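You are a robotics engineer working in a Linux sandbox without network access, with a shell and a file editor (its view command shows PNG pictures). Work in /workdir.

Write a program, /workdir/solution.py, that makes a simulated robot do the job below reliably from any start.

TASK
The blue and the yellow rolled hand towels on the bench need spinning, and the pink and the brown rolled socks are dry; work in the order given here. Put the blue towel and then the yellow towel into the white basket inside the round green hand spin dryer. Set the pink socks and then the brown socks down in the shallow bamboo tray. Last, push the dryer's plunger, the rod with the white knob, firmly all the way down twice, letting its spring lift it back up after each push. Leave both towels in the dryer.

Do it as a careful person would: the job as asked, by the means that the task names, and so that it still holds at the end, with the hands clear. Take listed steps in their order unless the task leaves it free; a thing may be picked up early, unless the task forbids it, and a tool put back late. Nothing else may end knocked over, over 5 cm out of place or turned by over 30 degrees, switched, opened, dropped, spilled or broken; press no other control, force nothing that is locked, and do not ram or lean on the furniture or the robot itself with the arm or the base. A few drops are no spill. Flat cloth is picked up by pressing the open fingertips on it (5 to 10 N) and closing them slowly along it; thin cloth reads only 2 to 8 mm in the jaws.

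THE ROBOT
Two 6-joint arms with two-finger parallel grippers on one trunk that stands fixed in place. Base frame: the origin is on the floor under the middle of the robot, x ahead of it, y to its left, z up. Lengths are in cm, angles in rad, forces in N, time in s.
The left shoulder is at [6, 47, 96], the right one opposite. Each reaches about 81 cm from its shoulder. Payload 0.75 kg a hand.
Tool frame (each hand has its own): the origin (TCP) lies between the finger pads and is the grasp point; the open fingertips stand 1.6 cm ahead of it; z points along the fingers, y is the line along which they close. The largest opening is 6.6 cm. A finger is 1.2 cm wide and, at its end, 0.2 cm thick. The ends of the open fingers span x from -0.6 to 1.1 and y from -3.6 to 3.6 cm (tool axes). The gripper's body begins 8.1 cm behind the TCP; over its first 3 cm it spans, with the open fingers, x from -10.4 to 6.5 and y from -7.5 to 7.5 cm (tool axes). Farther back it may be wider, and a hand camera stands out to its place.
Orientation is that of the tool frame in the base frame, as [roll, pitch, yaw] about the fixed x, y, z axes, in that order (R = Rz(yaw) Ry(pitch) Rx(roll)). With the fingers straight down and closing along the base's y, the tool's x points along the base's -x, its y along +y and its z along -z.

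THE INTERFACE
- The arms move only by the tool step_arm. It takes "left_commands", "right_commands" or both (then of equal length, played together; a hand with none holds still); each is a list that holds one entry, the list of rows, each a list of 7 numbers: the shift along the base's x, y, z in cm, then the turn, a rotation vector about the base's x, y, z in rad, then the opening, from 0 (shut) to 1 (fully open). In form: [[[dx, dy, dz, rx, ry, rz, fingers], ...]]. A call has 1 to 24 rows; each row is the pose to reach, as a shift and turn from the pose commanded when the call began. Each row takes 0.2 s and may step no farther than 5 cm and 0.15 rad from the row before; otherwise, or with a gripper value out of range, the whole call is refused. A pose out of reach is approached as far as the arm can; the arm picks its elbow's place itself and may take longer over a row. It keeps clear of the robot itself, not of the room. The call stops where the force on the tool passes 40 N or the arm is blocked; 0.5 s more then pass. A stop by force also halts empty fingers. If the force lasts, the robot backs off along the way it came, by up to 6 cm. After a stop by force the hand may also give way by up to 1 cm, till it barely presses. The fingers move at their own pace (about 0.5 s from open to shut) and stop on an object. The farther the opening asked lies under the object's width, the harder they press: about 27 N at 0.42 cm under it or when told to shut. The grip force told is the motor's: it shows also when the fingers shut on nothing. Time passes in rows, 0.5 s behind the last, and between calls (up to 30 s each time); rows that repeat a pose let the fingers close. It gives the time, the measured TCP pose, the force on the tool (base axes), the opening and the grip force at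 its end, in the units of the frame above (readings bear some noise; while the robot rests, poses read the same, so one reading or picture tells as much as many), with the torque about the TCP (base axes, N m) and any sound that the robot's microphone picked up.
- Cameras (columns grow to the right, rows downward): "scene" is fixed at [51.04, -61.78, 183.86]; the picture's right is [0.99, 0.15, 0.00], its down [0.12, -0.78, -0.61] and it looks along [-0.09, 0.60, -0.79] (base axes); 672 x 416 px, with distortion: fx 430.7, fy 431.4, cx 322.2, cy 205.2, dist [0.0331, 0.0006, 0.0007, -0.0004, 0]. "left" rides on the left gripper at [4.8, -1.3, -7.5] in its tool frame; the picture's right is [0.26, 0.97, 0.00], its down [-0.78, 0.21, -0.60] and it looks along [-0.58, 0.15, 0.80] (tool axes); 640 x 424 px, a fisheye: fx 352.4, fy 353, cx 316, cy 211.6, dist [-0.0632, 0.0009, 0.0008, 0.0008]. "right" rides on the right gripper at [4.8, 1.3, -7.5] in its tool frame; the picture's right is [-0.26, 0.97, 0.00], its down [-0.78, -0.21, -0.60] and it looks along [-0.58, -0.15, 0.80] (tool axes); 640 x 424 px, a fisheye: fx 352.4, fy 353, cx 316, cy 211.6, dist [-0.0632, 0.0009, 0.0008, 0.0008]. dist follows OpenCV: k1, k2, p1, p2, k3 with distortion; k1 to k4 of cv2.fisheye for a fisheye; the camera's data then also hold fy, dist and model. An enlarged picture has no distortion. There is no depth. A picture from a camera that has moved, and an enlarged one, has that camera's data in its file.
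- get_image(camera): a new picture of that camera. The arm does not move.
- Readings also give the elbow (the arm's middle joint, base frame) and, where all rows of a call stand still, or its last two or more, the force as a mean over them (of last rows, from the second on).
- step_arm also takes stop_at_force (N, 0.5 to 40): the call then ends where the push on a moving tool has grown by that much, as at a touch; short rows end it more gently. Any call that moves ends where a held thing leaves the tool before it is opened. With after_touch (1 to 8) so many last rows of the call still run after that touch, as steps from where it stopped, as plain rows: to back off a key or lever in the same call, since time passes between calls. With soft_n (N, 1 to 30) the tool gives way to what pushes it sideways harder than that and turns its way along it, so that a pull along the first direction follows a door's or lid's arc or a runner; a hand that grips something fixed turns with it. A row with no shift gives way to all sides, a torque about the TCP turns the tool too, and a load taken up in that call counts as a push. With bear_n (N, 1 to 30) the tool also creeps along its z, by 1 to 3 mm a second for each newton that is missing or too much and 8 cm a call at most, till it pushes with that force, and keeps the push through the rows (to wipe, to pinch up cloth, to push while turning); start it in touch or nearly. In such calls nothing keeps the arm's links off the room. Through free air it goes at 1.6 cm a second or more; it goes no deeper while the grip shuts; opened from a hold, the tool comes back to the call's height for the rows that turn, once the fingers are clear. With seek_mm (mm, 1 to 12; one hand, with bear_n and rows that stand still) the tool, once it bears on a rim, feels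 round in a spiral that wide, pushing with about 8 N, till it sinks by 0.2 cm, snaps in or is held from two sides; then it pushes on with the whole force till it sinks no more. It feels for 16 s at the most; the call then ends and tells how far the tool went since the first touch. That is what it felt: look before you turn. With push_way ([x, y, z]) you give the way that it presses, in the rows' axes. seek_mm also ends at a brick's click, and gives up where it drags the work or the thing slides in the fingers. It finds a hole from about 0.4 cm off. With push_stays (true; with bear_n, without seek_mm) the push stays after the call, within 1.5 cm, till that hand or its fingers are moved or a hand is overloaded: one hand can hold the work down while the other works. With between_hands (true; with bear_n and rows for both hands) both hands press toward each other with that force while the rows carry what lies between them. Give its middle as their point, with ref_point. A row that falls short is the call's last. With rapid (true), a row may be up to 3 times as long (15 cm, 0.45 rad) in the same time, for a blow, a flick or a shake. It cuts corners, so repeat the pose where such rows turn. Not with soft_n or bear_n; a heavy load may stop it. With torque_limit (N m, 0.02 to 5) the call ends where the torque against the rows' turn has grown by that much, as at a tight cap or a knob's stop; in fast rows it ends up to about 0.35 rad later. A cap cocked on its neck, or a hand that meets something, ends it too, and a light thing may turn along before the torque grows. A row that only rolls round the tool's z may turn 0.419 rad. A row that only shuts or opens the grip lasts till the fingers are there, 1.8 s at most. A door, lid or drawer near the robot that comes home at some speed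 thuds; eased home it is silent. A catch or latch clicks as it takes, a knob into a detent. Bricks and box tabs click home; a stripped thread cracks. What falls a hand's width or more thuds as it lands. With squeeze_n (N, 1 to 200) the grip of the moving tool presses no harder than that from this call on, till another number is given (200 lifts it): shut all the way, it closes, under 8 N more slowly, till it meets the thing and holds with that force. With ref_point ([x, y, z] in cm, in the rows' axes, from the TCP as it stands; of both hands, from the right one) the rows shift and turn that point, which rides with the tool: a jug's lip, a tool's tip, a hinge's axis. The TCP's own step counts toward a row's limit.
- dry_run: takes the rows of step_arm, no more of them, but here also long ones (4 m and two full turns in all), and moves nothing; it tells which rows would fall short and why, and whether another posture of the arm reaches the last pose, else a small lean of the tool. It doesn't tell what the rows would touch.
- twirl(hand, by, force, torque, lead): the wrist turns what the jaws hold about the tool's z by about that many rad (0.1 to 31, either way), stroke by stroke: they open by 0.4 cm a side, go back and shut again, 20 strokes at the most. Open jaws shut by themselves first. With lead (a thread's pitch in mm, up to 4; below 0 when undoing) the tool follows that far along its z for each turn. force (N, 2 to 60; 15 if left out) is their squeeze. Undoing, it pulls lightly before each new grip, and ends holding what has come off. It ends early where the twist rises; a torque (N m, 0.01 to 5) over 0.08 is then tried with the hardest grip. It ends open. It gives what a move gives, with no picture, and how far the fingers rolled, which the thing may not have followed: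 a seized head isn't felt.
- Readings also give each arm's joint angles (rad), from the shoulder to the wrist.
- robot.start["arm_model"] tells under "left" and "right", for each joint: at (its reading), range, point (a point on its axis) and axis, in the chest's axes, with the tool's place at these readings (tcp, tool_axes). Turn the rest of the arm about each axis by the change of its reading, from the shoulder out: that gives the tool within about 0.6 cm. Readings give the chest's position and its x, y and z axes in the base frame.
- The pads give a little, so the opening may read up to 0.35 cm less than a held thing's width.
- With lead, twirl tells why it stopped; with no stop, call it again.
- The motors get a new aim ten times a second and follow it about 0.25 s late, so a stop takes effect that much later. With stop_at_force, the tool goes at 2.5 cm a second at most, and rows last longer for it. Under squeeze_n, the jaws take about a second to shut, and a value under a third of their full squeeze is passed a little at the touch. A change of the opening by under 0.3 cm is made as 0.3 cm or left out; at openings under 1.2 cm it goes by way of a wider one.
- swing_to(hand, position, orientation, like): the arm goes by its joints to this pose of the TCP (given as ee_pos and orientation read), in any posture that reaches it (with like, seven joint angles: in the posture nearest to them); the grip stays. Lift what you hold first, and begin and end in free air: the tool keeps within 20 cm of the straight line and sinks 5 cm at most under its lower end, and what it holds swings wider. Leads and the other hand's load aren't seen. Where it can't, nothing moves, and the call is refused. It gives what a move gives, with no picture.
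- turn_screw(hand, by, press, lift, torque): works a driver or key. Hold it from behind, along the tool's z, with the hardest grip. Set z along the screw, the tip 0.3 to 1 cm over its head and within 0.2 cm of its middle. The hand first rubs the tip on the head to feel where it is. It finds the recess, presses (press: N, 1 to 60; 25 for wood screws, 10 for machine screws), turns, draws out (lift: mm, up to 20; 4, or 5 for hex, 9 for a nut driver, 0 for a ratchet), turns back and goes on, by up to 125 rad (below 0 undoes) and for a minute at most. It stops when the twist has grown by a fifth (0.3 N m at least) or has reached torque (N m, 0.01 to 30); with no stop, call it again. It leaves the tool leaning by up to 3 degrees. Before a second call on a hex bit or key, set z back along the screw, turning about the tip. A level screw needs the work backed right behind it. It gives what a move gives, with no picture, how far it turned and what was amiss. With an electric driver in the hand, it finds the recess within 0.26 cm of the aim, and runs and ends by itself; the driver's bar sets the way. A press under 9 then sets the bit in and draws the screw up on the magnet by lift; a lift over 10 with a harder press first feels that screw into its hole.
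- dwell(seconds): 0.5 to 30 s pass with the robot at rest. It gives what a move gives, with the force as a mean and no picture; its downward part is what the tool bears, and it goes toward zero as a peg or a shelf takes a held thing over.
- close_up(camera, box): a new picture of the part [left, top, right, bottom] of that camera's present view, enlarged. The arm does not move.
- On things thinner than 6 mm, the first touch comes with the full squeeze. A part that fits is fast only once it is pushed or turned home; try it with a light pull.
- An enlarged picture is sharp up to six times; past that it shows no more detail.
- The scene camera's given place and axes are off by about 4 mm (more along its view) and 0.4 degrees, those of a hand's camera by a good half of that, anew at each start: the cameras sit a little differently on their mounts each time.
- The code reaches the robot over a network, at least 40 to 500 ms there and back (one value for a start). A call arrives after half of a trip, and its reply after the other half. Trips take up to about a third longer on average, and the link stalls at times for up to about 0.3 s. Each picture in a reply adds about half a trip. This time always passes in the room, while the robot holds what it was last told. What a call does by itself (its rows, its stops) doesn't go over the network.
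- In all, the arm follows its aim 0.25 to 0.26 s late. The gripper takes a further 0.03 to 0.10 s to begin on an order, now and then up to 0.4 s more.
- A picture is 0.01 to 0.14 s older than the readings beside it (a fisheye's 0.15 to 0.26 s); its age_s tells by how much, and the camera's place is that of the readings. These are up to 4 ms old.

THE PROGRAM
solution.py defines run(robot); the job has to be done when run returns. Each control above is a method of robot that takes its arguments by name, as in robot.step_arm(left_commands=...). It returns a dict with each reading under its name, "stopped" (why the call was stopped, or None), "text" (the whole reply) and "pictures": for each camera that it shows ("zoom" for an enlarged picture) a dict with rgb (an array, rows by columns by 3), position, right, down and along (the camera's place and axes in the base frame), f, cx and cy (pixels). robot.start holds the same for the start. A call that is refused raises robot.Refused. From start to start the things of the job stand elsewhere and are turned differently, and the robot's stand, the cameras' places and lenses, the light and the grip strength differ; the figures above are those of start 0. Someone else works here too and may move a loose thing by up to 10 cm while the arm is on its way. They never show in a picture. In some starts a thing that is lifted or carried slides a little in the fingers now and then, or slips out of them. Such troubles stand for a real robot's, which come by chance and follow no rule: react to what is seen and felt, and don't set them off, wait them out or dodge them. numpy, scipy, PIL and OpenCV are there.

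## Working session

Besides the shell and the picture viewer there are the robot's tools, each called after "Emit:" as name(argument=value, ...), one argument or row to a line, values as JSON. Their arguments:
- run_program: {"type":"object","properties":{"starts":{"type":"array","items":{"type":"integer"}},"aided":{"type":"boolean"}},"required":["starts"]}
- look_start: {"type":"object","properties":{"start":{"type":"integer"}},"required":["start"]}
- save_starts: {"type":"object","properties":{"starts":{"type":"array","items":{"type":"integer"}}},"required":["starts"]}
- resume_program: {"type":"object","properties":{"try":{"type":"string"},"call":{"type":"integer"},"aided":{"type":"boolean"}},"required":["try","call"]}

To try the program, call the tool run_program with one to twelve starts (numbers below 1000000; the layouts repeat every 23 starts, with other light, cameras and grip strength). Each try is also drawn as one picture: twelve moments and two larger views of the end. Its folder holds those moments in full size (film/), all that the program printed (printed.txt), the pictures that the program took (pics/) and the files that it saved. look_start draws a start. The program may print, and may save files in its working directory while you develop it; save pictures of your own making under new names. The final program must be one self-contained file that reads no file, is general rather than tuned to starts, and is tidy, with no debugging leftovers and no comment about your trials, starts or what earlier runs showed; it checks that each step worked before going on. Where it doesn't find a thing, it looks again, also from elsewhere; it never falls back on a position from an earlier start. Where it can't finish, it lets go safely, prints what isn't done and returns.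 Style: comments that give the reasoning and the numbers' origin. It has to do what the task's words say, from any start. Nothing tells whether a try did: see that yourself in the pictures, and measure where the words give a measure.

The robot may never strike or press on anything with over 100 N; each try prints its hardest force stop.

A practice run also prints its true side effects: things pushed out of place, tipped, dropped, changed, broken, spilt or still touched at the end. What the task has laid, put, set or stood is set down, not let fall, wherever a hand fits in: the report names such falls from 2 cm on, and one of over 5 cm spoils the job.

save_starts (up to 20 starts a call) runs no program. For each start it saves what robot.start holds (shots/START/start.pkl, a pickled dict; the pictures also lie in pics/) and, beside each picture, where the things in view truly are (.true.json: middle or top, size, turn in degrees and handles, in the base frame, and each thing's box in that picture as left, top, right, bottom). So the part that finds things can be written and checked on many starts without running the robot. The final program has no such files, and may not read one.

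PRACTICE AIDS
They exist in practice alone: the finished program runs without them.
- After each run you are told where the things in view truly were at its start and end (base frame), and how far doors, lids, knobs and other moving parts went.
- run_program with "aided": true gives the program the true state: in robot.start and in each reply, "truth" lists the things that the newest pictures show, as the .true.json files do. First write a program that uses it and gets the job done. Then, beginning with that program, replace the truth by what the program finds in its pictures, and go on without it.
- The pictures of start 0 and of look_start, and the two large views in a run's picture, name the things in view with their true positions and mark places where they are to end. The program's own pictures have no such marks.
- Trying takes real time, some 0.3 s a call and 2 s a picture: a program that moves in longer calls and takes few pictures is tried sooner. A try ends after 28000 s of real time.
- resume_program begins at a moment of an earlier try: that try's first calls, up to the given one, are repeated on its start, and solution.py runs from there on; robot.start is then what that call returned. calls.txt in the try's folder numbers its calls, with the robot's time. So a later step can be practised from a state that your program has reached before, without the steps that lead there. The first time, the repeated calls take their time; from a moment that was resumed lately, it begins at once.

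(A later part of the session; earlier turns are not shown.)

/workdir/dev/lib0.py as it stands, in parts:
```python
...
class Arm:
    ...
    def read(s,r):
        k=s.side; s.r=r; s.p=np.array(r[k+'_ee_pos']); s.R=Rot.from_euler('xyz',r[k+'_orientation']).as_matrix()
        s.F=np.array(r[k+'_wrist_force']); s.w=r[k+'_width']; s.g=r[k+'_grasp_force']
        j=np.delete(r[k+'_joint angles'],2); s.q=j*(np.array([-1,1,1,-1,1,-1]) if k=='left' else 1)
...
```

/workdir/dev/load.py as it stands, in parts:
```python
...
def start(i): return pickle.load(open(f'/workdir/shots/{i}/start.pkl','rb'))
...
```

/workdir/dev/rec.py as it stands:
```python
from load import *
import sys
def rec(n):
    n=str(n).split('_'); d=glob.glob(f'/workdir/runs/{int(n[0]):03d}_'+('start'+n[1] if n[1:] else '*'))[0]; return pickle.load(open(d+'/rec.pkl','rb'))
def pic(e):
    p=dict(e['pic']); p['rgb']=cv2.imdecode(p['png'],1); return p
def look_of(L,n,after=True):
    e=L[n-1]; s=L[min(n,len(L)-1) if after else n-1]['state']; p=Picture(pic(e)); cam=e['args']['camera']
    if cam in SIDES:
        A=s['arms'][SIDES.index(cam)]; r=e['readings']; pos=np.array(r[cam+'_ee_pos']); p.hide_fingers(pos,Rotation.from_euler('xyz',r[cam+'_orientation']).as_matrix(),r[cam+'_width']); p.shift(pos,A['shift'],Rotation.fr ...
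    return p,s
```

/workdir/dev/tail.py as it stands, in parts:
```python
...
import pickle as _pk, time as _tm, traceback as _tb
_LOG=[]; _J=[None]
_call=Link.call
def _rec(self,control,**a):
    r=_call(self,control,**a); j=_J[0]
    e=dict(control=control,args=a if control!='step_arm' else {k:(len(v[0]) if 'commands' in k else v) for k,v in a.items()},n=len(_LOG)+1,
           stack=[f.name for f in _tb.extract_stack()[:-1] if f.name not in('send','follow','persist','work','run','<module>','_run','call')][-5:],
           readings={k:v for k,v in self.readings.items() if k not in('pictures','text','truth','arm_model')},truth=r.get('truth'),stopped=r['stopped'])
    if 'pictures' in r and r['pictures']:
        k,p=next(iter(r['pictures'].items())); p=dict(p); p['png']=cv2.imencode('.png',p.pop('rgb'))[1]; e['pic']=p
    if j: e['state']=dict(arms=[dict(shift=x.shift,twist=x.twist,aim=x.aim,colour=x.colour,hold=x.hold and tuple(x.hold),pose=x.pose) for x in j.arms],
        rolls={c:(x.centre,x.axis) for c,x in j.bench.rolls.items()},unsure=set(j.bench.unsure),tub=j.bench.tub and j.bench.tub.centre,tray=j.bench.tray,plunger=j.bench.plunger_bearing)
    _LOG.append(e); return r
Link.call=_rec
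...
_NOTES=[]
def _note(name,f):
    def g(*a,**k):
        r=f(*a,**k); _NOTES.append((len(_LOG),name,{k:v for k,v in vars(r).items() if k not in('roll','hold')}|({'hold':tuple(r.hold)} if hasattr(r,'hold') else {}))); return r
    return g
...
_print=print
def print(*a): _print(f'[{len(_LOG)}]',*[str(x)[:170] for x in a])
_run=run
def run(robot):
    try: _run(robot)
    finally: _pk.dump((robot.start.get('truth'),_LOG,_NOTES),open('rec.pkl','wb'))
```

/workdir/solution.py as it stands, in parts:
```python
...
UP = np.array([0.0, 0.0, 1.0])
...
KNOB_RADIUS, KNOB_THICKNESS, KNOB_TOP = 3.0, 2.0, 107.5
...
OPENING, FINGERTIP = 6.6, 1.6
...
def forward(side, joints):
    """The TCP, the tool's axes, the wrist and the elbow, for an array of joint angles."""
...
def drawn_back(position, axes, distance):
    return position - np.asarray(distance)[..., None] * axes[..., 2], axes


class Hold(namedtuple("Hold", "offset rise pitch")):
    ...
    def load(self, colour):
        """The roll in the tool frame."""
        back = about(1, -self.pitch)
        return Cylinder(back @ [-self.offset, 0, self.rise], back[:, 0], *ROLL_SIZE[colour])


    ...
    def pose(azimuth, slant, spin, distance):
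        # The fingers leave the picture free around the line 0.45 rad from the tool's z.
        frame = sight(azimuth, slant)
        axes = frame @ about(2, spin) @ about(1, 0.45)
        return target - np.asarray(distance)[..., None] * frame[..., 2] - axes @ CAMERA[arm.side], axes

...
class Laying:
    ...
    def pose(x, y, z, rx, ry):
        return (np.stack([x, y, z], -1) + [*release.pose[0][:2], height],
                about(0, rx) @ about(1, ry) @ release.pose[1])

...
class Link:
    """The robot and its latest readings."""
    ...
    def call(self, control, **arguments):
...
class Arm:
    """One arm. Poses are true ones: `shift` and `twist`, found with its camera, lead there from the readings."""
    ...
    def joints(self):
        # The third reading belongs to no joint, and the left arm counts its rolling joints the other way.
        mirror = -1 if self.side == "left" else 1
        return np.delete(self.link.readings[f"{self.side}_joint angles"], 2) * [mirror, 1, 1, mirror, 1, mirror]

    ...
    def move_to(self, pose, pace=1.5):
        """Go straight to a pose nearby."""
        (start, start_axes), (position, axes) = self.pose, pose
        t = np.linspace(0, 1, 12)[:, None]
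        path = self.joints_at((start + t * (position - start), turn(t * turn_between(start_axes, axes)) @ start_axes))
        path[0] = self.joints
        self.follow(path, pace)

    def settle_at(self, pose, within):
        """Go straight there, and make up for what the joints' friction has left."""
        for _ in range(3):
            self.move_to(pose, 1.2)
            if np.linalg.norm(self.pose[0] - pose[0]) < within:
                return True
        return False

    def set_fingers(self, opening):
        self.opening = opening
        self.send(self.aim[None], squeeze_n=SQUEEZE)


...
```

View /workdir/runs/008_start11/film.png

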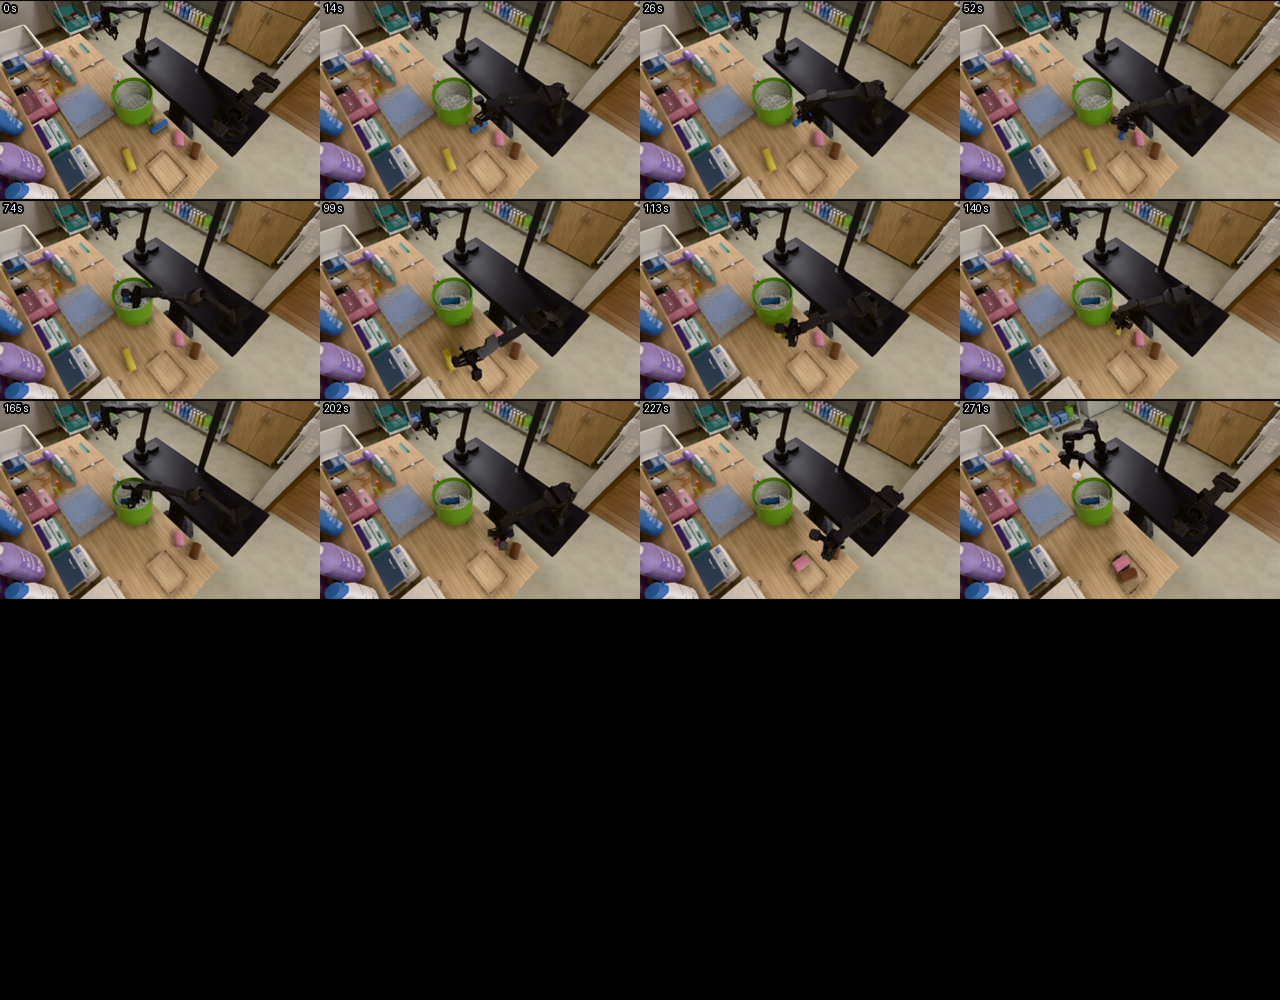

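```bash
cd /workdir/runs; tail -n 8 008_start11/calls.txt; sed -n 112,140p 008_start0/calls.txt | tr '\n' ';'; ls 008_start0/pics | tail -n 24 | tr '\n' ' '; cat 008_start0/printed.txt; cd ../dev; python - <<'E'
from rec import *
T0,L,N=rec(7)
for e in L[118:]:
    if e['truth']:
        print(e['n'],round(e['readings']['t'],1),[{k:v for k,v in t.items() if k not in('box','size','handles')} for t in e['truth'] if 'spinner' in t['name']])
E
ls ../runs/005_start19; cat ../runs/005_start19/printed.txt | tail -n 40 | cut -c1-200
```

```text
120 263.3 s step_arm
121 266.1 s step_arm
122 266.3 s get_image
123 271.1 s step_arm
124 271.3 s get_image
125 274.9 s step_arm
126 276.5 s step_arm
127 278.2 s step_arm
112 230.2 s close_up;113 233.9 s step_arm;114 236.4 s step_arm;115 236.4 s get_image;116 239.9 s step_arm;117 241.3 s step_arm;118 242.8 s step_arm;119 243.6 s step_arm;120 244.4 s step_arm;121 245.4 s step_arm;122 246.4 s step_arm;123 247.2 s step_arm;124 248.2 s step_arm;125 249.6 s step_arm;126 249.7 s close_up;127 255.7 s step_arm;128 255.8 s get_image;129 259.5 s step_arm;130 260.9 s step_arm;131 261.9 s step_arm;132 263.3 s step_arm;133 264.4 s step_arm;134 265.4 s step_arm;135 266.4 s step_arm;136 267.5 s step_arm;137 268.3 s step_arm;138 269.3 s step_arm;139 270.7 s step_arm;140 270.8 s close_up;137_left.json 137_left.png 138_zoom.json 138_zoom.png 140_zoom.json 140_zoom.png 143_right.json 143_right.png 155_zoom.json 155_zoom.png 158_right.json 158_right.png 171_zoom.json 171_zoom.png 173_right.json 173_right.png 185_zoom.json 185_zoom.png 187_right.json 187_right.png 200_zoom.json 200_zoom.png 203_right.json 203_right.png [47] deliver yellow: the yellow roll is no longer there
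[122] pump : the plunger wasn't pushed to its stop
[136] pump : the plunger wasn't pushed to its stop
[149] pump : the plunger wasn't pushed to its stop
[163] pump : the plunger wasn't pushed to its stop
[173] pump : the plunger wasn't pushed to its stop
119 263.4 [{'name': 'spinner plunger', 'centre': [40.5, -36.5, 105.5], 'moves': 'slides', 'axis': [0.0, 0.0, -1.0], 'now': -0.0, 'shut_open': [0.0, 7.0]}, {'name': 'hand spinner basket', 'centre': [40.5, -20.0, 94.7], 'moves': 'turns', 'axis': [0.0, 0.0, 1.0], 'pivot': [40.5, -20.0, 89.5], 'now': 0.1, 'shut_open': [0.0, 360.0]}]
120 266.0 [{'name': 'spinner plunger', 'centre': [40.5, -36.5, 105.5], 'moves': 'slides', 'axis': [0.0, 0.0, -1.0], 'now': -0.0, 'shut_open': [0.0, 7.0]}, {'name': 'hand spinner basket', 'centre': [40.5, -20.0, 94.7], 'moves': 'turns', 'axis': [0.0, 0.0, 1.0], 'pivot': [40.5, -20.0, 89.5], 'now': 0.1, 'shut_open': [0.0, 360.0]}]
121 266.0 [{'name': 'spinner plunger', 'centre': [40.5, -36.5, 105.5], 'moves': 'slides', 'axis': [0.0, 0.0, -1.0], 'now': -0.0, 'shut_open': [0.0, 7.0]}, {'name': 'hand spinner basket', 'centre': [40.5, -20.0, 94.7], 'moves': 'turns', 'axis': [0.0, 0.0, 1.0], 'pivot': [40.5, -20.0, 89.5], 'now': 0.1, 'shut_open': [0.0, 360.0]}]
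122 269.7 [{'name': 'spinner plunger', 'centre': [40.5, -36.5, 105.5], 'moves': 'slides', 'axis': [0.0, 0.0, -1.0], 'now': -0.0, 'shut_open': [0.0, 7.0]}, {'name': 'hand spinner basket', 'centre': [40.5, -20.0, 94.7], 'moves': 'turns', 'axis': [0.0, 0.0, 1.0], 'pivot': [40.5, -20.0, 89.5], 'now': 0.1, 'shut_open': [0.0, 360.0]}]
123 271.4 [{'name': 'spinner plunger', 'centre': [40.5, -36.5, 105.5], 'moves': 'slides', 'axis': [0.0, 0.0, -1.0], 'now': -0.0, 'shut_open': [0.0, 7.0]}, {'name': 'hand spinner basket', 'centre': [40.5, -20.0, 94.7], 'moves': 'turns', 'axis': [0.0, 0.0, 1.0], 'pivot': [40.5, -20.0, 89.5], 'now': 0.1, 'shut_open': [0.0, 360.0]}]
124 272.5 [{'name': 'spinner plunger', 'centre': [40.5, -36.5, 105.5], 'moves': 'slides', 'axis': [0.0, 0.0, -1.0], 'now': -0.0, 'shut_open': [0.0, 7.0]}, {'name': 'hand spinner basket', 'centre': [40.5, -20.0, 94.7], 'moves': 'turns', 'axis': [0.0, 0.0, 1.0], 'pivot': [40.5, -20.0, 89.5], 'now': 0.1, 'shut_open': [0.0, 360.0]}]
125 274.0 [{'name': 'spinner plunger', 'centre': [40.5, -36.5, 100.1], 'moves': 'slides', 'axis': [0.0, 0.0, -1.0], 'now': 5.43, 'shut_open': [0.0, 7.0]}, {'name': 'hand spinner basket', 'centre': [40.5, -20.0, 94.7], 'moves': 'turns', 'axis': [0.0, 0.0, 1.0], 'pivot': [40.5, -20.0, 89.5], 'now': 2060.6, 'shut_open': [0.0, 360.0]}]
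126 274.9 [{'name': 'spinner plunger', 'centre': [40.5, -36.5, 99.5], 'moves': 'slides', 'axis': [0.0, 0.0, -1.0], 'now': 6.06, 'shut_open': [0.0, 7.0]}, {'name': 'hand spinner basket', 'centre': [40.5, -20.0, 94.7], 'moves': 'turns', 'axis': [0.0, 0.0, 1.0], 'pivot': [40.5, -20.0, 89.5], 'now': 5026.3, 'shut_open': [0.0, 360.0]}]
127 275.8 [{'name': 'spinner plunger', 'centre': [40.5, -36.5, 98.9], 'moves': 'slides', 'axis': [0.0, 0.0, -1.0], 'now': 6.58, 'shut_open': [0.0, 7.0]}, {'name': 'hand spinner basket', 'centre': [40.5, -20.0, 94.7], 'moves': 'turns', 'axis': [0.0, 0.0, 1.0], 'pivot': [40.5, -20.0, 89.5], 'now': 7108.2, 'shut_open': [0.0, 360.0]}]
128 277.0 [{'name': 'spinner plunger', 'centre': [40.5, -36.5, 99.5], 'moves': 'slides', 'axis': [0.0, 0.0, -1.0], 'now': 6.0, 'shut_open': [0.0, 7.0]}, {'name': 'hand spinner basket', 'centre': [40.5, -20.0, 94.7], 'moves': 'turns', 'axis': [0.0, 0.0, 1.0], 'pivot': [40.5, -20.0, 89.5], 'now': 9562.5, 'shut_open': [0.0, 360.0]}]
129 279.7 [{'name': 'spinner plunger', 'centre': [40.5, -36.5, 105.5], 'moves': 'slides', 'axis': [0.0, 0.0, -1.0], 'now': -0.0, 'shut_open': [0.0, 7.0]}, {'name': 'hand spinner basket', 'centre': [40.5, -20.0, 94.7], 'moves': 'turns', 'axis': [0.0, 0.0, 1.0], 'pivot': [40.5, -20.0, 89.5], 'now': 12388.3, 'shut_open': [0.0, 360.0]}]
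130 280.9 [{'name': 'spinner plunger', 'centre': [40.5, -36.5, 105.5], 'moves': 'slides', 'axis': [0.0, 0.0, -1.0], 'now': -0.0, 'shut_open': [0.0, 7.0]}, {'name': 'hand spinner basket', 'centre': [40.5, -20.0, 94.7], 'moves': 'turns', 'axis': [0.0, 0.0, 1.0], 'pivot': [40.5, -20.0, 89.5], 'now': 13011.2, 'shut_open': [0.0, 360.0]}]
131 280.9 [{'name': 'spinner plunger', 'centre': [40.5, -36.5, 105.5], 'moves': 'slides', 'axis': [0.0, 0.0, -1.0], 'now': -0.0, 'shut_open': [0.0, 7.0]}, {'name': 'hand spinner basket', 'centre': [40.5, -20.0, 94.7], 'moves': 'turns', 'axis': [0.0, 0.0, 1.0], 'pivot': [40.5, -20.0, 89.5], 'now': 13091.0, 'shut_open': [0.0, 360.0]}]
132 284.3 [{'name': 'spinner plunger', 'centre': [40.5, -36.5, 105.5], 'moves': 'slides', 'axis': [0.0, 0.0, -1.0], 'now': -0.0, 'shut_open': [0.0, 7.0]}, {'name': 'hand spinner basket', 'centre': [40.5, -20.0, 94.7], 'moves': 'turns', 'axis': [0.0, 0.0, 1.0], 'pivot': [40.5, -20.0, 89.5], 'now': 13400.3, 'shut_open': [0.0, 360.0]}]
133 285.6 [{'name': 'spinner plunger', 'centre': [40.5, -36.5, 105.5], 'moves': 'slides', 'axis': [0.0, 0.0, -1.0], 'now': -0.0, 'shut_open': [0.0, 7.0]}, {'name': 'hand spinner basket', 'centre': [40.5, -20.0, 94.7], 'moves': 'turns', 'axis': [0.0, 0.0, 1.0], 'pivot': [40.5, -20.0, 89.5], 'now': 13414.8, 'shut_open': [0.0, 360.0]}]
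134 287.4 [{'name': 'spinner plunger', 'centre': [40.5, -36.5, 99.8], 'moves': 'slides', 'axis': [0.0, 0.0, -1.0], 'now': 5.7, 'shut_open': [0.0, 7.0]}, {'name': 'hand spinner basket', 'centre': [40.5, -20.0, 94.7], 'moves': 'turns', 'axis': [0.0, 0.0, 1.0], 'pivot': [40.5, -20.0, 89.5], 'now': 15226.6, 'shut_open': [0.0, 360.0]}]
135 288.4 [{'name': 'spinner plunger', 'centre': [40.5, -36.5, 99.0], 'moves': 'slides', 'axis': [0.0, 0.0, -1.0], 'now': 6.48, 'shut_open': [0.0, 7.0]}, {'name': 'hand spinner basket', 'centre': [40.5, -20.0, 94.7], 'moves': 'turns', 'axis': [0.0, 0.0, 1.0], 'pivot': [40.5, -20.0, 89.5], 'now': 16681.6, 'shut_open': [0.0, 360.0]}]
136 289.3 [{'name': 'spinner plunger', 'centre': [40.5, -36.5, 98.5], 'moves': 'slides', 'axis': [0.0, 0.0, -1.0], 'now': 6.97, 'shut_open': [0.0, 7.0]}, {'name': 'hand spinner basket', 'centre': [40.5, -20.0, 94.7], 'moves': 'turns', 'axis': [0.0, 0.0, 1.0], 'pivot': [40.5, -20.0, 89.5], 'now': 16815.9, 'shut_open': [0.0, 360.0]}]
137 290.2 [{'name': 'spinner plunger', 'centre': [40.5, -36.5, 99.5], 'moves': 'slides', 'axis': [0.0, 0.0, -1.0], 'now': 6.01, 'shut_open': [0.0, 7.0]}, {'name': 'hand spinner basket', 'centre': [40.5, -20.0, 94.7], 'moves': 'turns', 'axis': [0.0, 0.0, 1.0], 'pivot': [40.5, -20.0, 89.5], 'now': 16809.6, 'shut_open': [0.0, 360.0]}]
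138 293.0 [{'name': 'spinner plunger', 'centre': [40.5, -36.5, 105.5], 'moves': 'slides', 'axis': [0.0, 0.0, -1.0], 'now': -0.0, 'shut_open': [0.0, 7.0]}, {'name': 'hand spinner basket', 'centre': [40.5, -20.0, 94.7], 'moves': 'turns', 'axis': [0.0, 0.0, 1.0], 'pivot': [40.5, -20.0, 89.5], 'now': 16809.8, 'shut_open': [0.0, 360.0]}]
139 294.3 [{'name': 'spinner plunger', 'centre': [40.5, -36.5, 105.5], 'moves': 'slides', 'axis': [0.0, 0.0, -1.0], 'now': -0.0, 'shut_open': [0.0, 7.0]}, {'name': 'hand spinner basket', 'centre': [40.5, -20.0, 94.7], 'moves': 'turns', 'axis': [0.0, 0.0, 1.0], 'pivot': [40.5, -20.0, 89.5], 'now': 16807.3, 'shut_open': [0.0, 360.0]}]
140 294.3 [{'name': 'spinner plunger', 'centre': [40.5, -36.5, 105.5], 'moves': 'slides', 'axis': [0.0, 0.0, -1.0], 'now': -0.0, 'shut_open': [0.0, 7.0]}, {'name': 'hand spinner basket', 'centre': [40.5, -20.0, 94.7], 'moves': 'turns', 'axis': [0.0, 0.0, 1.0], 'pivot': [40.5, -20.0, 89.5], 'now': 16808.0, 'shut_open': [0.0, 360.0]}]
141 297.9 [{'name': 'spinner plunger', 'centre': [40.5, -36.5, 105.5], 'moves': 'slides', 'axis': [0.0, 0.0, -1.0], 'now': -0.0, 'shut_open': [0.0, 7.0]}, {'name': 'hand spinner basket', 'centre': [40.5, -20.0, 94.7], 'moves': 'turns', 'axis': [0.0, 0.0, 1.0], 'pivot': [40.5, -20.0, 89.5], 'now': 16814.9, 'shut_open': [0.0, 360.0]}]
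calls.txt
film
film.png
log.pkl
pics
printed.txt
solution.py
left_grasp_force: 11.4
left_joint angles: [0.853, 0.682, 0.0, 1.098, 0.009, 1.368, 1.183]
left_elbow: [21.5, 29.31, 115.5]

half t 50.0 p [40.54  7.11 89.43] p-cmd [ 0.04 -0.02  0.11] dR [0. 0. 0.] F [-2.4  3.5 -0.5] w 3.36 1.5
{'name': 'rolled hand towel', 'centre': [43.5, 8.0, 87.2], 'corners': [[50.2, 7.9, 86.8], [48.9, 11.9, 86.8], [36.9, 8.1, 86.8], [38.2, 4.1, 87.6]], 'top_z': 89.3}
over t 58.6 p [ 45.48 -31.54 110.45] p-cmd [ 0.39  0.4  -1.49] dR [-0.4  1.8 -0. ] F [22.2  9.3 11.8] w 1.96 0.1
push t 59.6 p [ 45.45 -31.6  109.53] p-cmd [ 0.36  0.34 -1.41] dR [-0.4  1.9 -0. ] F [22.7  9.9 11.3] w 1.96 0.0
-0.0
push t 60.6 p [ 45.33 -31.66 109.01] p-cmd [ 0.24  0.28 -0.93] dR [-0.1  0.9 -0. ] F [19.9  9.3 12.8] w 1.96 0.3
push t 61.4 p [ 45.3  -31.69 108.56] p-cmd [ 0.21  0.25 -0.38] dR [ 0.3  0.1 -0. ] F [18.4  8.5 18.1] w 1.96 0.2
push t 62.2 p [ 45.3  -31.69 107.77] p-cmd [ 0.21  0.25 -0.17] dR [ 0.3  0.  -0. ] F [15.   6.2 13.3] w 1.96 0.0
1.43
push t 63.2 p [ 45.3  -31.68 106.84] p-cmd [ 0.21  0.26 -0.1 ] dR [ 0.4 -0.1 -0. ] F [17.   6.  15.8] w 1.96 0.4
push t 64.0 p [ 45.27 -31.69 105.84] p-cmd [ 0.18  0.25 -0.1 ] dR [ 0.4 -0.4 -0.1] F [19.   6.  16.4] w 1.96 0.0
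push t 65.0 p [ 45.26 -31.7  105.09] p-cmd [0.17 0.24 0.15] dR [ 0.5 -0.5 -0.1] F [18.1  6.2 16.8] w 1.94 0.1
4.12
push t 66.0 p [ 45.26 -31.7  104.34] p-cmd [0.17 0.24 0.4 ] dR [ 0.7 -1.  -0.1] F [19.7  8.7 17.7] w 1.96 0.6
push t 66.8 p [ 45.25 -31.72 103.62] p-cmd [0.16 0.22 0.68] dR [ 0.7 -1.2 -0.1] F [16.1  7.8 18.4] w 1.96 0.3
push t 67.6 p [ 45.23 -31.67 102.85] p-cmd [0.14 0.27 0.91] dR [ 0.9 -1.5 -0.1] F [13.3  5.7 19.9] w 1.96 0.2
6.28
push t 68.6 p [ 45.24 -31.7  102.1 ] p-cmd [0.15 0.24 1.16] dR [ 1.  -1.6 -0.1] F [13.1  4.8 24. ] w 1.94 0.1
push t 69.5 p [ 45.22 -31.71 102.11] p-cmd [0.13 0.23 2.17] dR [ 1.5 -2.9 -0.1] F [13.9  4.3 34.3] w 1.92 0.0
STOP stopped in row 1 (right hand): the force on the tool passed its limit at 40 N (the readings are from after the stop); the commanded pose is now the measured one
push t 70.4 p [ 45.16 -31.71 102.57] p-cmd [0. 0. 0.] dR [0. 0. 0.] F [-3.9 -1.3  5.2] w 1.92 0.0
6.53
t: 70.4
left_ee_pos: [40.82, 7.01, 104.91]
left_orientation: [-3.134, -0.002, -2.81]
left_wrist_force: [-8.7, 10.8, -8.0]
left_wrist_torque: [-0.24, -0.09, -0.07]
left_width: 6.6
left_grasp_force: 0.1
left_joint angles: [0.852, 0.778, 0.0, 0.391, 0.007, 1.967, 1.185]
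left_elbow: [22.71, 28.0, 113.21]
right_ee_pos: [45.16, -31.71, 102.57]
right_orientation: [3.135, 0.078, -2.77]
right_wrist_force: 
up t 72.4 p [ 45.52 -31.61 113.34] p-cmd [ 0.02 -0.11 -0.16] dR [-0.2  0.2  0.1] F [-18.   -8.1 -14. ] w 1.96 0.0
-0.0
```

```bash
cd /workdir/dev; python r.py 8_5 1 38 p | cut -c1-170; python v.py 8_5 3 560 $(python - <<'E'
from rec import *
T0,L,N=rec('8_5')
print(*[e['n'] for e in L if e['control']!='step_arm' and 22<e['n']<40][:9])
E
)
```

```text
1 0s survey/pictures/scene_picture tray(56.50 9.55 1.57) tub(44.7 -35.6)
2 0s survey/glance/scene_picture bl(37.2 -10.5) ye(64.3 -17.9) pi(42.0 5.6) br(34.3 20.2) unsure=
3 0s locate/glance/scene_picture
      plan_release c676.7 -5.50 5.50 -1.01 -0.51 1.00 -0.04 pos 39.2 -30.0 92.8
      plan_release c1.7 -2.84 -1.30 -1.01 -0.30 -0.22 0.30 pos 41.9 -36.8 92.8
      plan_grasp c0.5 -0.02 -0.14 -0.21 0.23 0.48 pos 37.0 -10.4 87.3
      plan_grasp c0.5 -0.02 0.09 0.24 0.26 -0.53 pos 37.0 -10.4 87.4
      plan_grasp c0.0 0.00 0.00 0.00 0.20 0.00 pos 37.2 -10.5 87.3
      plan_grasp c0.0 -0.00 -0.00 -0.00 0.20 0.00 pos 37.2 -10.5 87.3
      plan_release c1.7 -2.73 -1.30 1.89 0.29 -0.21 -0.29 pos 42.0 -36.9 92.8
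      plan_release c1.7 -1.78 -2.48 2.49 0.29 -0.19 -0.29 pos 42.9 -38.0 92.8
      plan_view c0.7  pos 36.5 -39.7 122.4
4 6s travel/travel_to/travel rx4 at 36.6 -39.7 122.3 w6.6 F -14 -1 -17
5 6s inspect/look/hand_picture r shift 0.0 -0.9 -0.2 twist -4.2 0.7 -0.7
      plan_release c679.8 -5.50 5.50 2.08 0.55 -1.00 -0.30 pos 39.2 -30.0 92.8
      plan_release c1.7 -2.54 -1.75 -0.83 -0.30 -0.22 0.30 pos 42.2 -37.3 92.8
      plan_grasp c0.5 -0.02 -0.13 -0.18 0.22 0.48 pos 37.1 -10.4 87.3
      plan_grasp c0.5 -0.02 0.08 0.25 0.25 -0.53 pos 37.0 -10.4 87.4
      plan_grasp c0.0 0.00 0.00 0.00 0.20 0.00 pos 37.2 -10.5 87.3
      plan_grasp c0.0 0.00 0.00 0.02 0.20 0.00 pos 37.2 -10.5 87.3
      plan_release c1.7 -2.65 1.61 -1.97 -0.30 -0.22 0.30 pos 42.1 -34.0 92.8
      plan_release c1.7 2.81 1.32 -1.31 0.30 -0.22 -0.30 pos 47.4 -34.3 92.8
6 14s travel/travel_to/travel rx13 at 37.7 -26.9 113.8 w6.6 F 2 1 8
7 17s travel/travel_to/travel rx13 at 37.4 -10.6 95.3 w6.6 F 3 2 7
8 17s pick/look/hand_picture r shift -0.6 -0.4 -0.5 twist -1.0 -0.0 -2.3 bl(36.9 -10.8) pi(42.3 5.2)
      plan_grasp c0.0 0.00 0.00 0.00 0.20 0.00 pos 36.9 -10.8 87.3
9 19s pick/pick/move_to rx3 at 36.8 -10.6 91.8 w6.6 F 2 2 5
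10 19s pick/look/hand_picture r shift -0.7 -0.4 -0.6 twist -1.1 0.1 -2.3 bl(36.9 -10.9) pi(42.5 4.9)
      plan_grasp c0.0 0.00 0.00 0.00 0.20 0.00 pos 36.9 -10.9 87.3
11 21s pick/settle_at/move_to rx4 at 37.1 -11.1 87.1 w6.6 F 2 3 5
12 23s pick/pick/set_fingers rx1 at 37.1 -11.2 86.9 w1.5 F 1 1 5
13 26s pick/pick/move_to rx6 at 36.9 -10.8 95.5 w1.6 F 4 4 -6
      plan_release c1.7 -3.09 0.44 1.24 0.31 -0.23 -0.30 pos 41.6 -35.2 92.8
14 32s travel/travel_to/travel rx19 at 38.1 -18.0 108.6 w1.1 F -1 0 -10
15 37s travel/travel_to/travel rx19 at 41.4 -35.1 109.9 w1.1 F -20 -6 -13
16 37s put_down/glance/scene_picture
17 37s put_down/look/hand_picture r shift -0.4 -0.7 -0.2 twist -2.8 -1.1 -2.5
      plan_release c1.7 -3.09 0.44 1.24 0.31 -0.23 -0.30 pos 41.6 -35.2 92.8
18 41s lay_down/travel_to/travel rx8 at 41.6 -35.2 96.9 w1.1 F 2 0 4
19 43s lay_down/settle_at/move_to rx4 at 41.9 -35.1 92.6 w1.1 F 3 1 7
20 44s put_down/lay_down/set_fingers rx1 at 41.8 -35.0 92.5 w5.3 F 4 0 6
21 46s put_down/lay_down/move_to rx5 at 41.6 -35.2 96.8 w5.3 F 0 1 -9
22 50s put_down/travel_to/travel rx9 at 41.2 -35.6 110.7 w5.3 F -15 -6 -12
      plan_view c0.2  pos 47.9 -32.9 114.7
23 52s travel/travel_to/travel rx5 at 48.3 -32.7 114.0 w6.6 F -16 -3 -8
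24 52s inspect/look/hand_picture r shift -1.3 -0.9 -0.5 twist -1.9 -0.5 -2.9 bl(41.3 -34.8) unsure=
25 52s locate/glance/scene_picture
26 52s locate/glance/scene_picture
      plan_release c710.8 -5.50 5.50 1.58 -0.60 -1.00 -0.60 pos 39.0 -30.1 92.8
      plan_release c1.7 2.59 -1.40 0.97 -0.27 -0.15 -0.56 pos 47.2 -37.0 92.8
      plan_grasp c7.7 0.17 0.51 -3.58 0.81 0.79 pos 62.5 -14.9 87.8
      plan_grasp c7.1 0.30 -0.42 1.94 0.79 -1.02 pos 63.2 -16.4 87.8
      plan_release c9.9 2.63 1.82 -1.79 0.13 -0.56 -0.06 pos 46.8 -35.6 93.4
      plan_release c22.9 2.47 1.64 1.39 -0.09 -0.14 0.45 pos 46.4 -37.4 93.4
27 60s travel/travel_to/travel rx14 at 54.6 -10.3 93.6 w6.6 F 3 5 5
28 60s pick/look/hand_picture r shift -0.5 -0.6 0.0 twist -1.8 -4.5 0.6 ye(64.2 -18.1)
      plan_grasp c7.7 0.29 -0.43 2.17 0.78 -1.03 pos 63.0 -16.4 87.8
29 62s deliver/pick/move_to rx4 at 58.1 -13.6 90.8 w6.6 F -5 -4 5
30 62s pick/look/hand_picture r shift -0.3 -0.7 0.2 twist -1.9 -5.6 1.1 ye(66.0 -17.6)
      plan_grasp c12.4 0.39 -0.49 2.58 0.83 -1.06 pos 64.6 -15.6 87.8
31 64s deliver/pick/move_to rx1 at 59.5 -13.0 90.3 w6.6 F 6 7 3
32 66s pick/settle_at/move_to rx6 at 64.5 -15.3 88.0 w6.6 F -23 -20 4
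33 68s deliver/pick/set_fingers rx1 at 64.6 -15.3 87.7 w0.0 F -14 -12 2
34 69s _run_code/recover/set_fingers lx1 at 30.0 47.0 115.8 w6.6 F -1 0 -0
35 70s _run_code/recover/set_fingers rx1 at 64.6 -15.3 87.7 w5.2 F -21 -20 2
36 72s _run_code/recover/move_to rx5 at 64.6 -15.5 92.2 w5.2 F 9 8 -7
37 72s locate/glance/scene_picture ye(67.7 -8.4) unsure=
      plan_release c710.8 -5.50 5.50 1.58 -0.60 -1.00 -0.26 pos 39.0 -30.1 92.8
      plan_release c1.6 2.85 -0.57 -1.61 0.28 -0.15 0.36 pos 47.4 -36.2 92.8
      plan_grasp c78.9 0.10 -0.26 4.45 1.20 -1.19 pos 65.2 -4.7 88.3
      plan_grasp c174.4 -0.10 0.58 -4.45 1.14 0.85 pos 64.9 -4.8 88.1
      plan_grasp c169.3 0.40 -0.60 0.91 1.20 -0.67 pos 66.8 -8.1 88.1
      plan_grasp c163.9 0.40 0.60 -0.88 1.20 0.68 pos 66.9 -8.2 88.1
38 74s _run_code/recover/set_fingers lx1 at 30.0 47.0 115.8 w6.6 F 0 0 -1
```

View /workdir/dev/a.png

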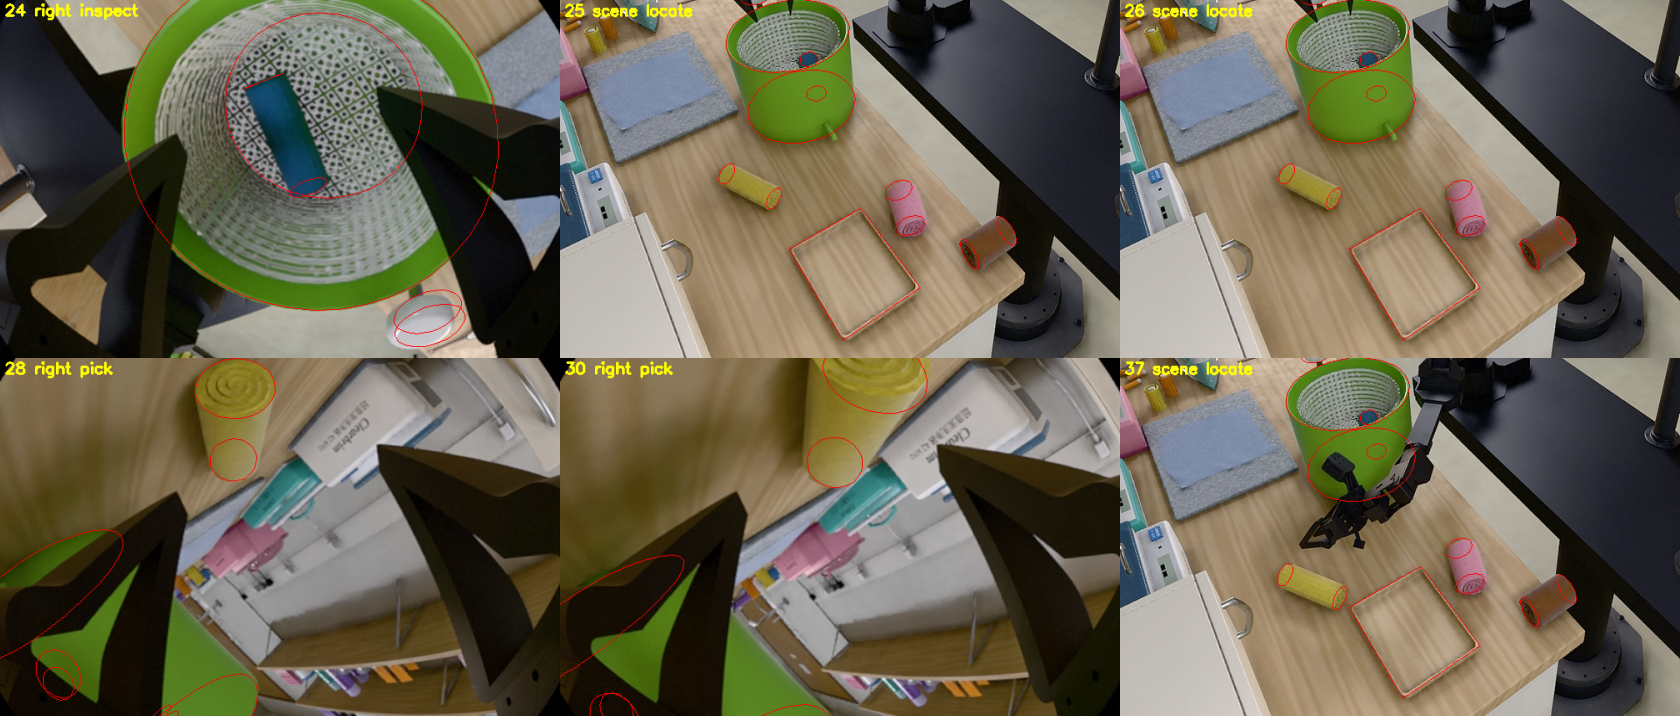

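```bash
cd /workdir/dev; cat > tr.py <<'E'
# tr.py RUN a b : true places of rolls, tray, plunger per call (only when changed)
from rec import *
T0,L,N=rec(sys.argv[1]); a,b=int(sys.argv[2]),int(sys.argv[3]); last=None
for e in L:
    if not a<=e['n']<=b or not e['truth']: continue
    o=[]
    for t in e['truth']:
        if t['name'].startswith('rolled'): o.append(t['name'][7:11]+' '+' '.join(f'{x:.1f}' for x in t['centre']))
        if t['name']=='bamboo tray' and 'top' in t: o.append('tray '+' '.join(f'{x:.1f}' for x in t['top'][:2]))
        if 'spinner' in t['name']: o.append(t['name'][-6:]+f" {t['now']:.1f}")
    if o!=last: print(e['n'],f"{e['readings']['t']:.1f}",' | '.join(o))
    last=o
E
python tr.py 8_5 24 38; python - <<'E'
from rec import *
T0,L,N=rec('8_5')
for n in (28,30,31,32,33):
    e=L[n-1]; A=L[n]['state']['arms'][1]; print(n,A['pose'][0],A['pose'][1].T.round(2).tolist(),[t.get('corners') or (t['centre'],t.get('yaw')) for t in e['truth'] if 'towel' in t['name']])
E
```

```text
24 51.9 hand 42.3 -34.3 92.1 | hand 65.1 -17.4 87.1 | sock 42.8 6.3 87.7 | tray 57.0 10.0 | sock 35.1 20.7 87.7 | lunger -0.0 | basket -4.5
29 62.2 hand 42.3 -34.3 92.1 | hand 66.0 -14.1 87.1 | sock 42.8 6.3 87.7 | tray 57.0 10.0 | sock 35.1 20.7 87.7 | lunger -0.0 | basket -4.5
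30 62.2 hand 42.3 -34.3 92.1 | hand 66.6 -12.3 87.1 | sock 42.8 6.3 87.7 | tray 57.0 10.0 | sock 35.1 20.7 87.7 | lunger -0.0 | basket -4.5
31 63.8 hand 42.3 -34.3 92.1 | hand 67.8 -7.7 87.1 | sock 42.8 6.3 87.7 | tray 57.0 10.0 | sock 35.1 20.7 87.7 | lunger -0.0 | basket -4.5
32 65.7 hand 42.3 -34.3 92.1 | hand 68.0 -7.7 87.2 | sock 42.8 6.3 87.7 | tray 57.0 10.0 | sock 35.1 20.7 87.7 | lunger -0.0 | basket -4.5
33 68.2 hand 42.3 -34.3 92.1 | hand 66.3 -9.3 87.2 | sock 42.8 6.3 87.7 | tray 57.0 10.0 | sock 35.1 20.7 87.7 | lunger -0.0 | basket -4.5
35 70.1 hand 42.3 -34.3 92.1 | hand 68.3 -7.9 87.2 | sock 42.8 6.3 87.7 | tray 57.0 10.0 | sock 35.1 20.7 87.7 | lunger -0.0 | basket -4.5
36 71.9 hand 42.3 -34.3 92.1 | hand 68.5 -7.8 87.2 | sock 42.8 6.3 87.7 | tray 57.0 10.0 | sock 35.1 20.7 87.7 | lunger -0.0 | basket -4.5
28 [ 58.11 -13.56  90.79] [[-0.09, 0.62, -0.78], [0.65, 0.63, 0.42], [0.75, -0.48, -0.46]] [[[46.3, -29.0, 91.7], [42.3, -27.7, 92.5], [38.3, -39.6, 91.7], [42.3, -40.9, 91.7]], ([65.1, -17.4, 87.1], 26.0), ([83.7, 0.0, 87.8], None), ([83.0, 9.8, 99.3], None), ([94.0, 10.0, 96.5], -90.0)]
30 [ 59.49 -13.05  90.33] [[-0.1, 0.63, -0.77], [0.59, 0.66, 0.46], [0.8, -0.41, -0.43]] [[[46.3, -29.0, 91.7], [42.3, -27.7, 92.5], [38.3, -39.6, 91.7], [42.3, -40.9, 91.7]], ([66.6, -12.3, 87.1], 20.0), ([83.7, 0.0, 87.8], None), ([83.0, 9.8, 99.3], None), ([94.0, 10.0, 96.5], -90.0)]
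31 [ 64.48 -15.29  88.03] [[-0.1, 0.64, -0.77], [0.58, 0.66, 0.47], [0.81, -0.4, -0.44]] [[[46.3, -29.0, 91.7], [42.3, -27.7, 92.5], [38.3, -39.6, 91.7], [42.3, -40.9, 91.7]], ([67.8, -7.7, 87.1], 16.0), ([83.7, 0.0, 87.8], None), ([83.0, 9.8, 99.3], None), ([94.0, 10.0, 96.5], -90.0)]
32 [ 64.62 -15.25  87.75] [[-0.1, 0.63, -0.77], [0.58, 0.66, 0.47], [0.81, -0.4, -0.44]] [[[46.3, -29.0, 91.7], [42.3, -27.7, 92.5], [38.3, -39.6, 91.7], [42.3, -40.9, 91.7]], [[71.9, -13.1, 87.4], [68.1, -1.1, 87.6], [64.0, -2.4, 86.9], [67.8, -14.4, 86.8]], ([83.7, 0.0, 87.8], None), ([83.0, 9.8, 99.3], None), ([94.0, 10.0, 96.5], -90.0), [[109.9, -7.6, 103.2], [105.6, 2.4, 86.8], [104.0, 2.0, 87.5], [109.6, -7.9, 88.9]]]
33 [ 64.62 -15.25  87.65] [[-0.1, 0.63, -0.77], [0.58, 0.66, 0.47], [0.81, -0.4, -0.44]] [[[46.3, -29.0, 91.7], [42.3, -27.7, 92.5], [38.3, -39.6, 91.7], [42.3, -40.9, 91.7]], [[71.1, -13.8, 87.9], [65.2, -2.7, 87.4], [61.4, -4.7, 87.1], [67.3, -15.8, 86.6]], ([83.7, 0.0, 87.8], None), ([83.0, 9.8, 99.3], None), ([94.0, 10.0, 96.5], -90.0), [[109.9, -7.6, 103.2], [105.6, 2.4, 86.8], [104.0, 2.0, 87.5], [109.6, -7.9, 88.9]]]
```

```bash
cd /workdir/dev
python - <<'E'
p='tail.py'; s=open(p).read()
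s=s.replace("    _LOG.append(e); return r","    _LOG.append(e); _save('L',e); return r")
s=s.replace("_LOG=[]; _J=[None]","_LOG=[]; _J=[None]\ndef _save(kind,x):\n    with open('rec2.pkl','ab') as f: _pk.dump((kind,x),f)")
s=s.replace("else {}))); return r","else {}))); _save('N',_NOTES[-1]); return r")
s=s.replace("""    try: _run(robot)
    finally: _pk.dump((robot.start.get('truth'),_LOG,_NOTES),open('rec.pkl','wb'))""","""    _save('T',robot.start.get('truth')); _run(robot)""")
s=s.replace("for x in a])","for x in a],flush=True)")
open(p,'w').write(s)
p='rec.py'; s=open(p).read()
s=s.replace("; return pickle.load(open(d+'/rec.pkl','rb'))","""
    if not glob.glob(d+'/rec2.pkl'): return pickle.load(open(d+'/rec.pkl','rb'))
    f=open(d+'/rec2.pkl','rb'); o={'T':[],'L':[],'N':[]}
    try:
        while True: k,x=pickle.load(f); o[k].append(x)
    except Exception: return o['T'][0],o['L'],o['N']""")
open(p,'w').write(s)
E
cat > exp_pump.py <<'E'

def run(robot):
    link=Link(robot); arm=Arm(link,'right')
    def T(name,key='now'):
        return [t[key] for t in link.readings['truth'] if name in t['name']][0]
    def towels():
        c=np.array(T('basket','centre'))
        return ' '.join(f"r{np.linalg.norm((np.array(t['centre'])-c)[:2]):.1f}z{t['centre'][2]:.1f}" for t in link.readings['truth'] if t['name']=='rolled hand towel')
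    link.call('dwell',seconds=.5)
    top=np.append(T('plunger','centre')[:2],KNOB_TOP); axes=arm.pose[1]
    tips=lambda d:drawn_back(top-UP*d,axes,FINGERTIP)
    depth=lambda:tips(0)[0][2]-arm.pose[0][2]
    def show(tag):
        r=link.readings; F=np.array(r['right_wrist_force']); cmd=tips(0)[0][2]-forward('right',arm.aim)[0][2]
        print(f"{tag} t{r['t']:.1f} cmd{cmd:.2f} d{depth():.2f} true{T('plunger'):.2f} F{F.round()} |{np.linalg.norm(F):.0f}| b{T('basket')/360:.2f} {towels()}",flush=True)
    arm.set_fingers(1.5); arm.settle_at(tips(-1.0),.5); show('top'); print(arm.joints.round(2),axes[:,2].round(2))
    try:
        for k in range(14):
            arm.move_to(tips(depth()+.8),1); show('step')
    except Setback as e: show('STOP')
    for pace in (.5,.75,1.0,1.0,1.25,1.25):
        arm.settle_at(tips(-1.0),.8); link.call('dwell',seconds=3); show('top')
        try: arm.move_to(tips(6.5),pace)
        except Setback: print('stop')
        show(f'pace{pace}'); a,t=T('basket'),link.readings['t']
        link.call('dwell',seconds=.5); print('  coast rad/s',round(np.radians(T('basket')-a)/(link.readings['t']-t),1),flush=True)
    arm.settle_at(tips(-3),.8)
E
cat src/*.py exp_pump.py > ../solution.py
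```

```text
(no output)
```

Emit:
resume_program(
  try="008_start0",
  call=115,
  aided=true,
)

```text
start 0: the program did not end by itself; ended at 305 s after 42 calls; force stops 1, the hardest at 40 N; side effects: the physics blew up; spinner plunger is still touched; picture: runs/009_start0/film.png
truly, at the start (base frame, cm): rolled hand towel middle [43.8, 12.2, 87.1], turned 3.0 degrees; hand spin dryer middle [55.5, -16.3, 95.0], turned -90.0 degrees; rolled hand towel middle [59.7, 10.9, 87.1], turned -126.0 degrees; rolled sock pair middle [53.3, 22.9, 87.7], turned -75.0 degrees; bamboo tray top [67.0, 30.0, 85.4], turned -90.0 degrees; rolled sock pair middle [52.7, 31.5, 87.7], turned -88.0 degrees; spinner plunger middle [55.5, -31.5, 105.5], slid to -0.0 (shut 0.0, open 7.0)
truly, parts that move: spinner plunger slides from 0 (shut) to 70 (open) mm: -0 at the start, -0 to 67 on the way, 45.5 at the end; hand spinner basket turns from 0 (shut) to 360 (open) degrees: -0 at the start, -4.2 to 82741.8 on the way, 82741.8 at the end; ultrasonic cleaner start button slides from 0 (shut) to 3 (open) mm: -0 at the start, -0 to -0 on the way, -0 at the end; hot towel cabinet door turns from 0 (shut) to 100 (open) degrees: 0 at the start, 0 to 0 on the way, 0 at the end
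top t242.2 cmd-3.24 d-0.58 true-0.00 F[15.  3.  2.] |15| b-0.01 r3.2z92.1 r4.6z92.1
[ 0.23  0.39  0.94  0.19  1.55 -0.22] [ 0.22  0.25 -0.94]
step t243.0 cmd-2.52 d-0.45 true-0.00 F[21.  6. 14.] |26| b-0.01 r3.2z92.1 r4.6z92.1
step t244.2 cmd0.12 d-0.05 true0.45 F[-11.  -1.   4.] |12| b0.75 r6.0z92.1 r6.3z92.1
step t245.0 cmd0.91 d0.56 true1.06 F[ 4.  2. 17.] |17| b4.33 r6.7z92.1 r6.8z92.1
step t246.0 cmd-0.11 d0.86 true1.38 F[21.  5. 17.] |27| b9.52 r6.8z92.1 r6.7z92.1
step t247.2 cmd2.17 d1.57 true2.06 F[ 8.  4. 18.] |20| b14.94 r6.8z92.1 r6.9z92.1
step t248.1 cmd2.35 d2.23 true2.72 F[17.  6. 20.] |27| b19.82 r6.9z92.1 r6.9z92.1
step t248.9 cmd2.25 d2.60 true3.11 F[23.  9. 21.] |33| b24.18 r6.7z92.1 r6.8z92.1
step t250.1 cmd4.87 d3.54 true3.98 F[ 7.  5. 19.] |20| b30.18 r7.0z92.1 r7.0z92.1
step t251.1 cmd3.86 d3.75 true4.23 F[25.  8. 22.] |34| b35.88 r6.6z92.1 r6.8z92.1
step t252.3 cmd6.45 d4.57 true5.05 F[ 6.  3. 22.] |22| b41.79 r7.0z92.1 r6.9z92.2
step t253.1 cmd6.96 d5.21 true5.67 F[12.  4. 26.] |29| b46.43 r6.7z92.1 r6.8z92.2
step t253.9 cmd6.23 d5.39 true5.88 F[21.  6. 25.] |33| b50.59 r6.8z92.1 r6.6z92.2
step t255.1 cmd8.79 d6.27 true6.70 F[ 4.  2. 27.] |27| b56.41 r6.9z92.1 r6.9z92.2
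STOP t256.2 cmd4.78 d4.78 true5.28 F[-10.  -2.   8.] |13| b62.50 r6.8z92.2 r6.6z92.2
top t261.6 cmd-1.48 d-0.52 true-0.00 F[-21.  -5. -10.] |23| b74.28 r5.6z92.2 r5.5z92.1
pace0.5 t265.2 cmd4.16 d3.94 true4.47 F[11.  2. 22.] |25| b89.78 r6.9z92.2 r6.8z92.2
  coast rad/s 29.4
top t273.0 cmd-3.42 d-0.76 true-0.00 F[-4. -1. -8.] |9| b104.52 r5.5z92.1 r5.5z92.1
pace0.75 t275.8 cmd4.28 d4.03 true4.47 F[14.  2. 21.] |26| b117.56 r7.2z92.1 r7.2z93.0
  coast rad/s 40.1
top t283.5 cmd-3.37 d-0.69 true-0.00 F[20.  3.  8.] |22| b139.11 r5.6z92.1 r5.6z92.2
pace1.0 t285.7 cmd4.33 d3.89 true4.39 F[18.  4. 22.] |29| b149.29 r7.3z92.4 r7.3z93.3
  coast rad/s 52.8
top t293.4 cmd-3.47 d-0.71 true-0.00 F[ 8.  2. -1.] |8| b179.38 r5.7z92.1 r5.7z92.1
pace1.0 t295.6 cmd4.21 d3.80 true4.24 F[ 7.  2. 21.] |22| b190.00 r7.3z93.0 r7.3z94.5
  coast rad/s 56.5
top t303.2 cmd-3.32 d-0.68 true-0.00 F[-5. -1. -8.] |9| b219.32 r5.6z92.1 r5.4z92.1
pace1.25 t305.2 cmd4.32 d4.03 true4.52 F[16.  2. 22.] |27| b229.36 r8.0z94.6 r8.0z95.9
  coast rad/s 30.1
```

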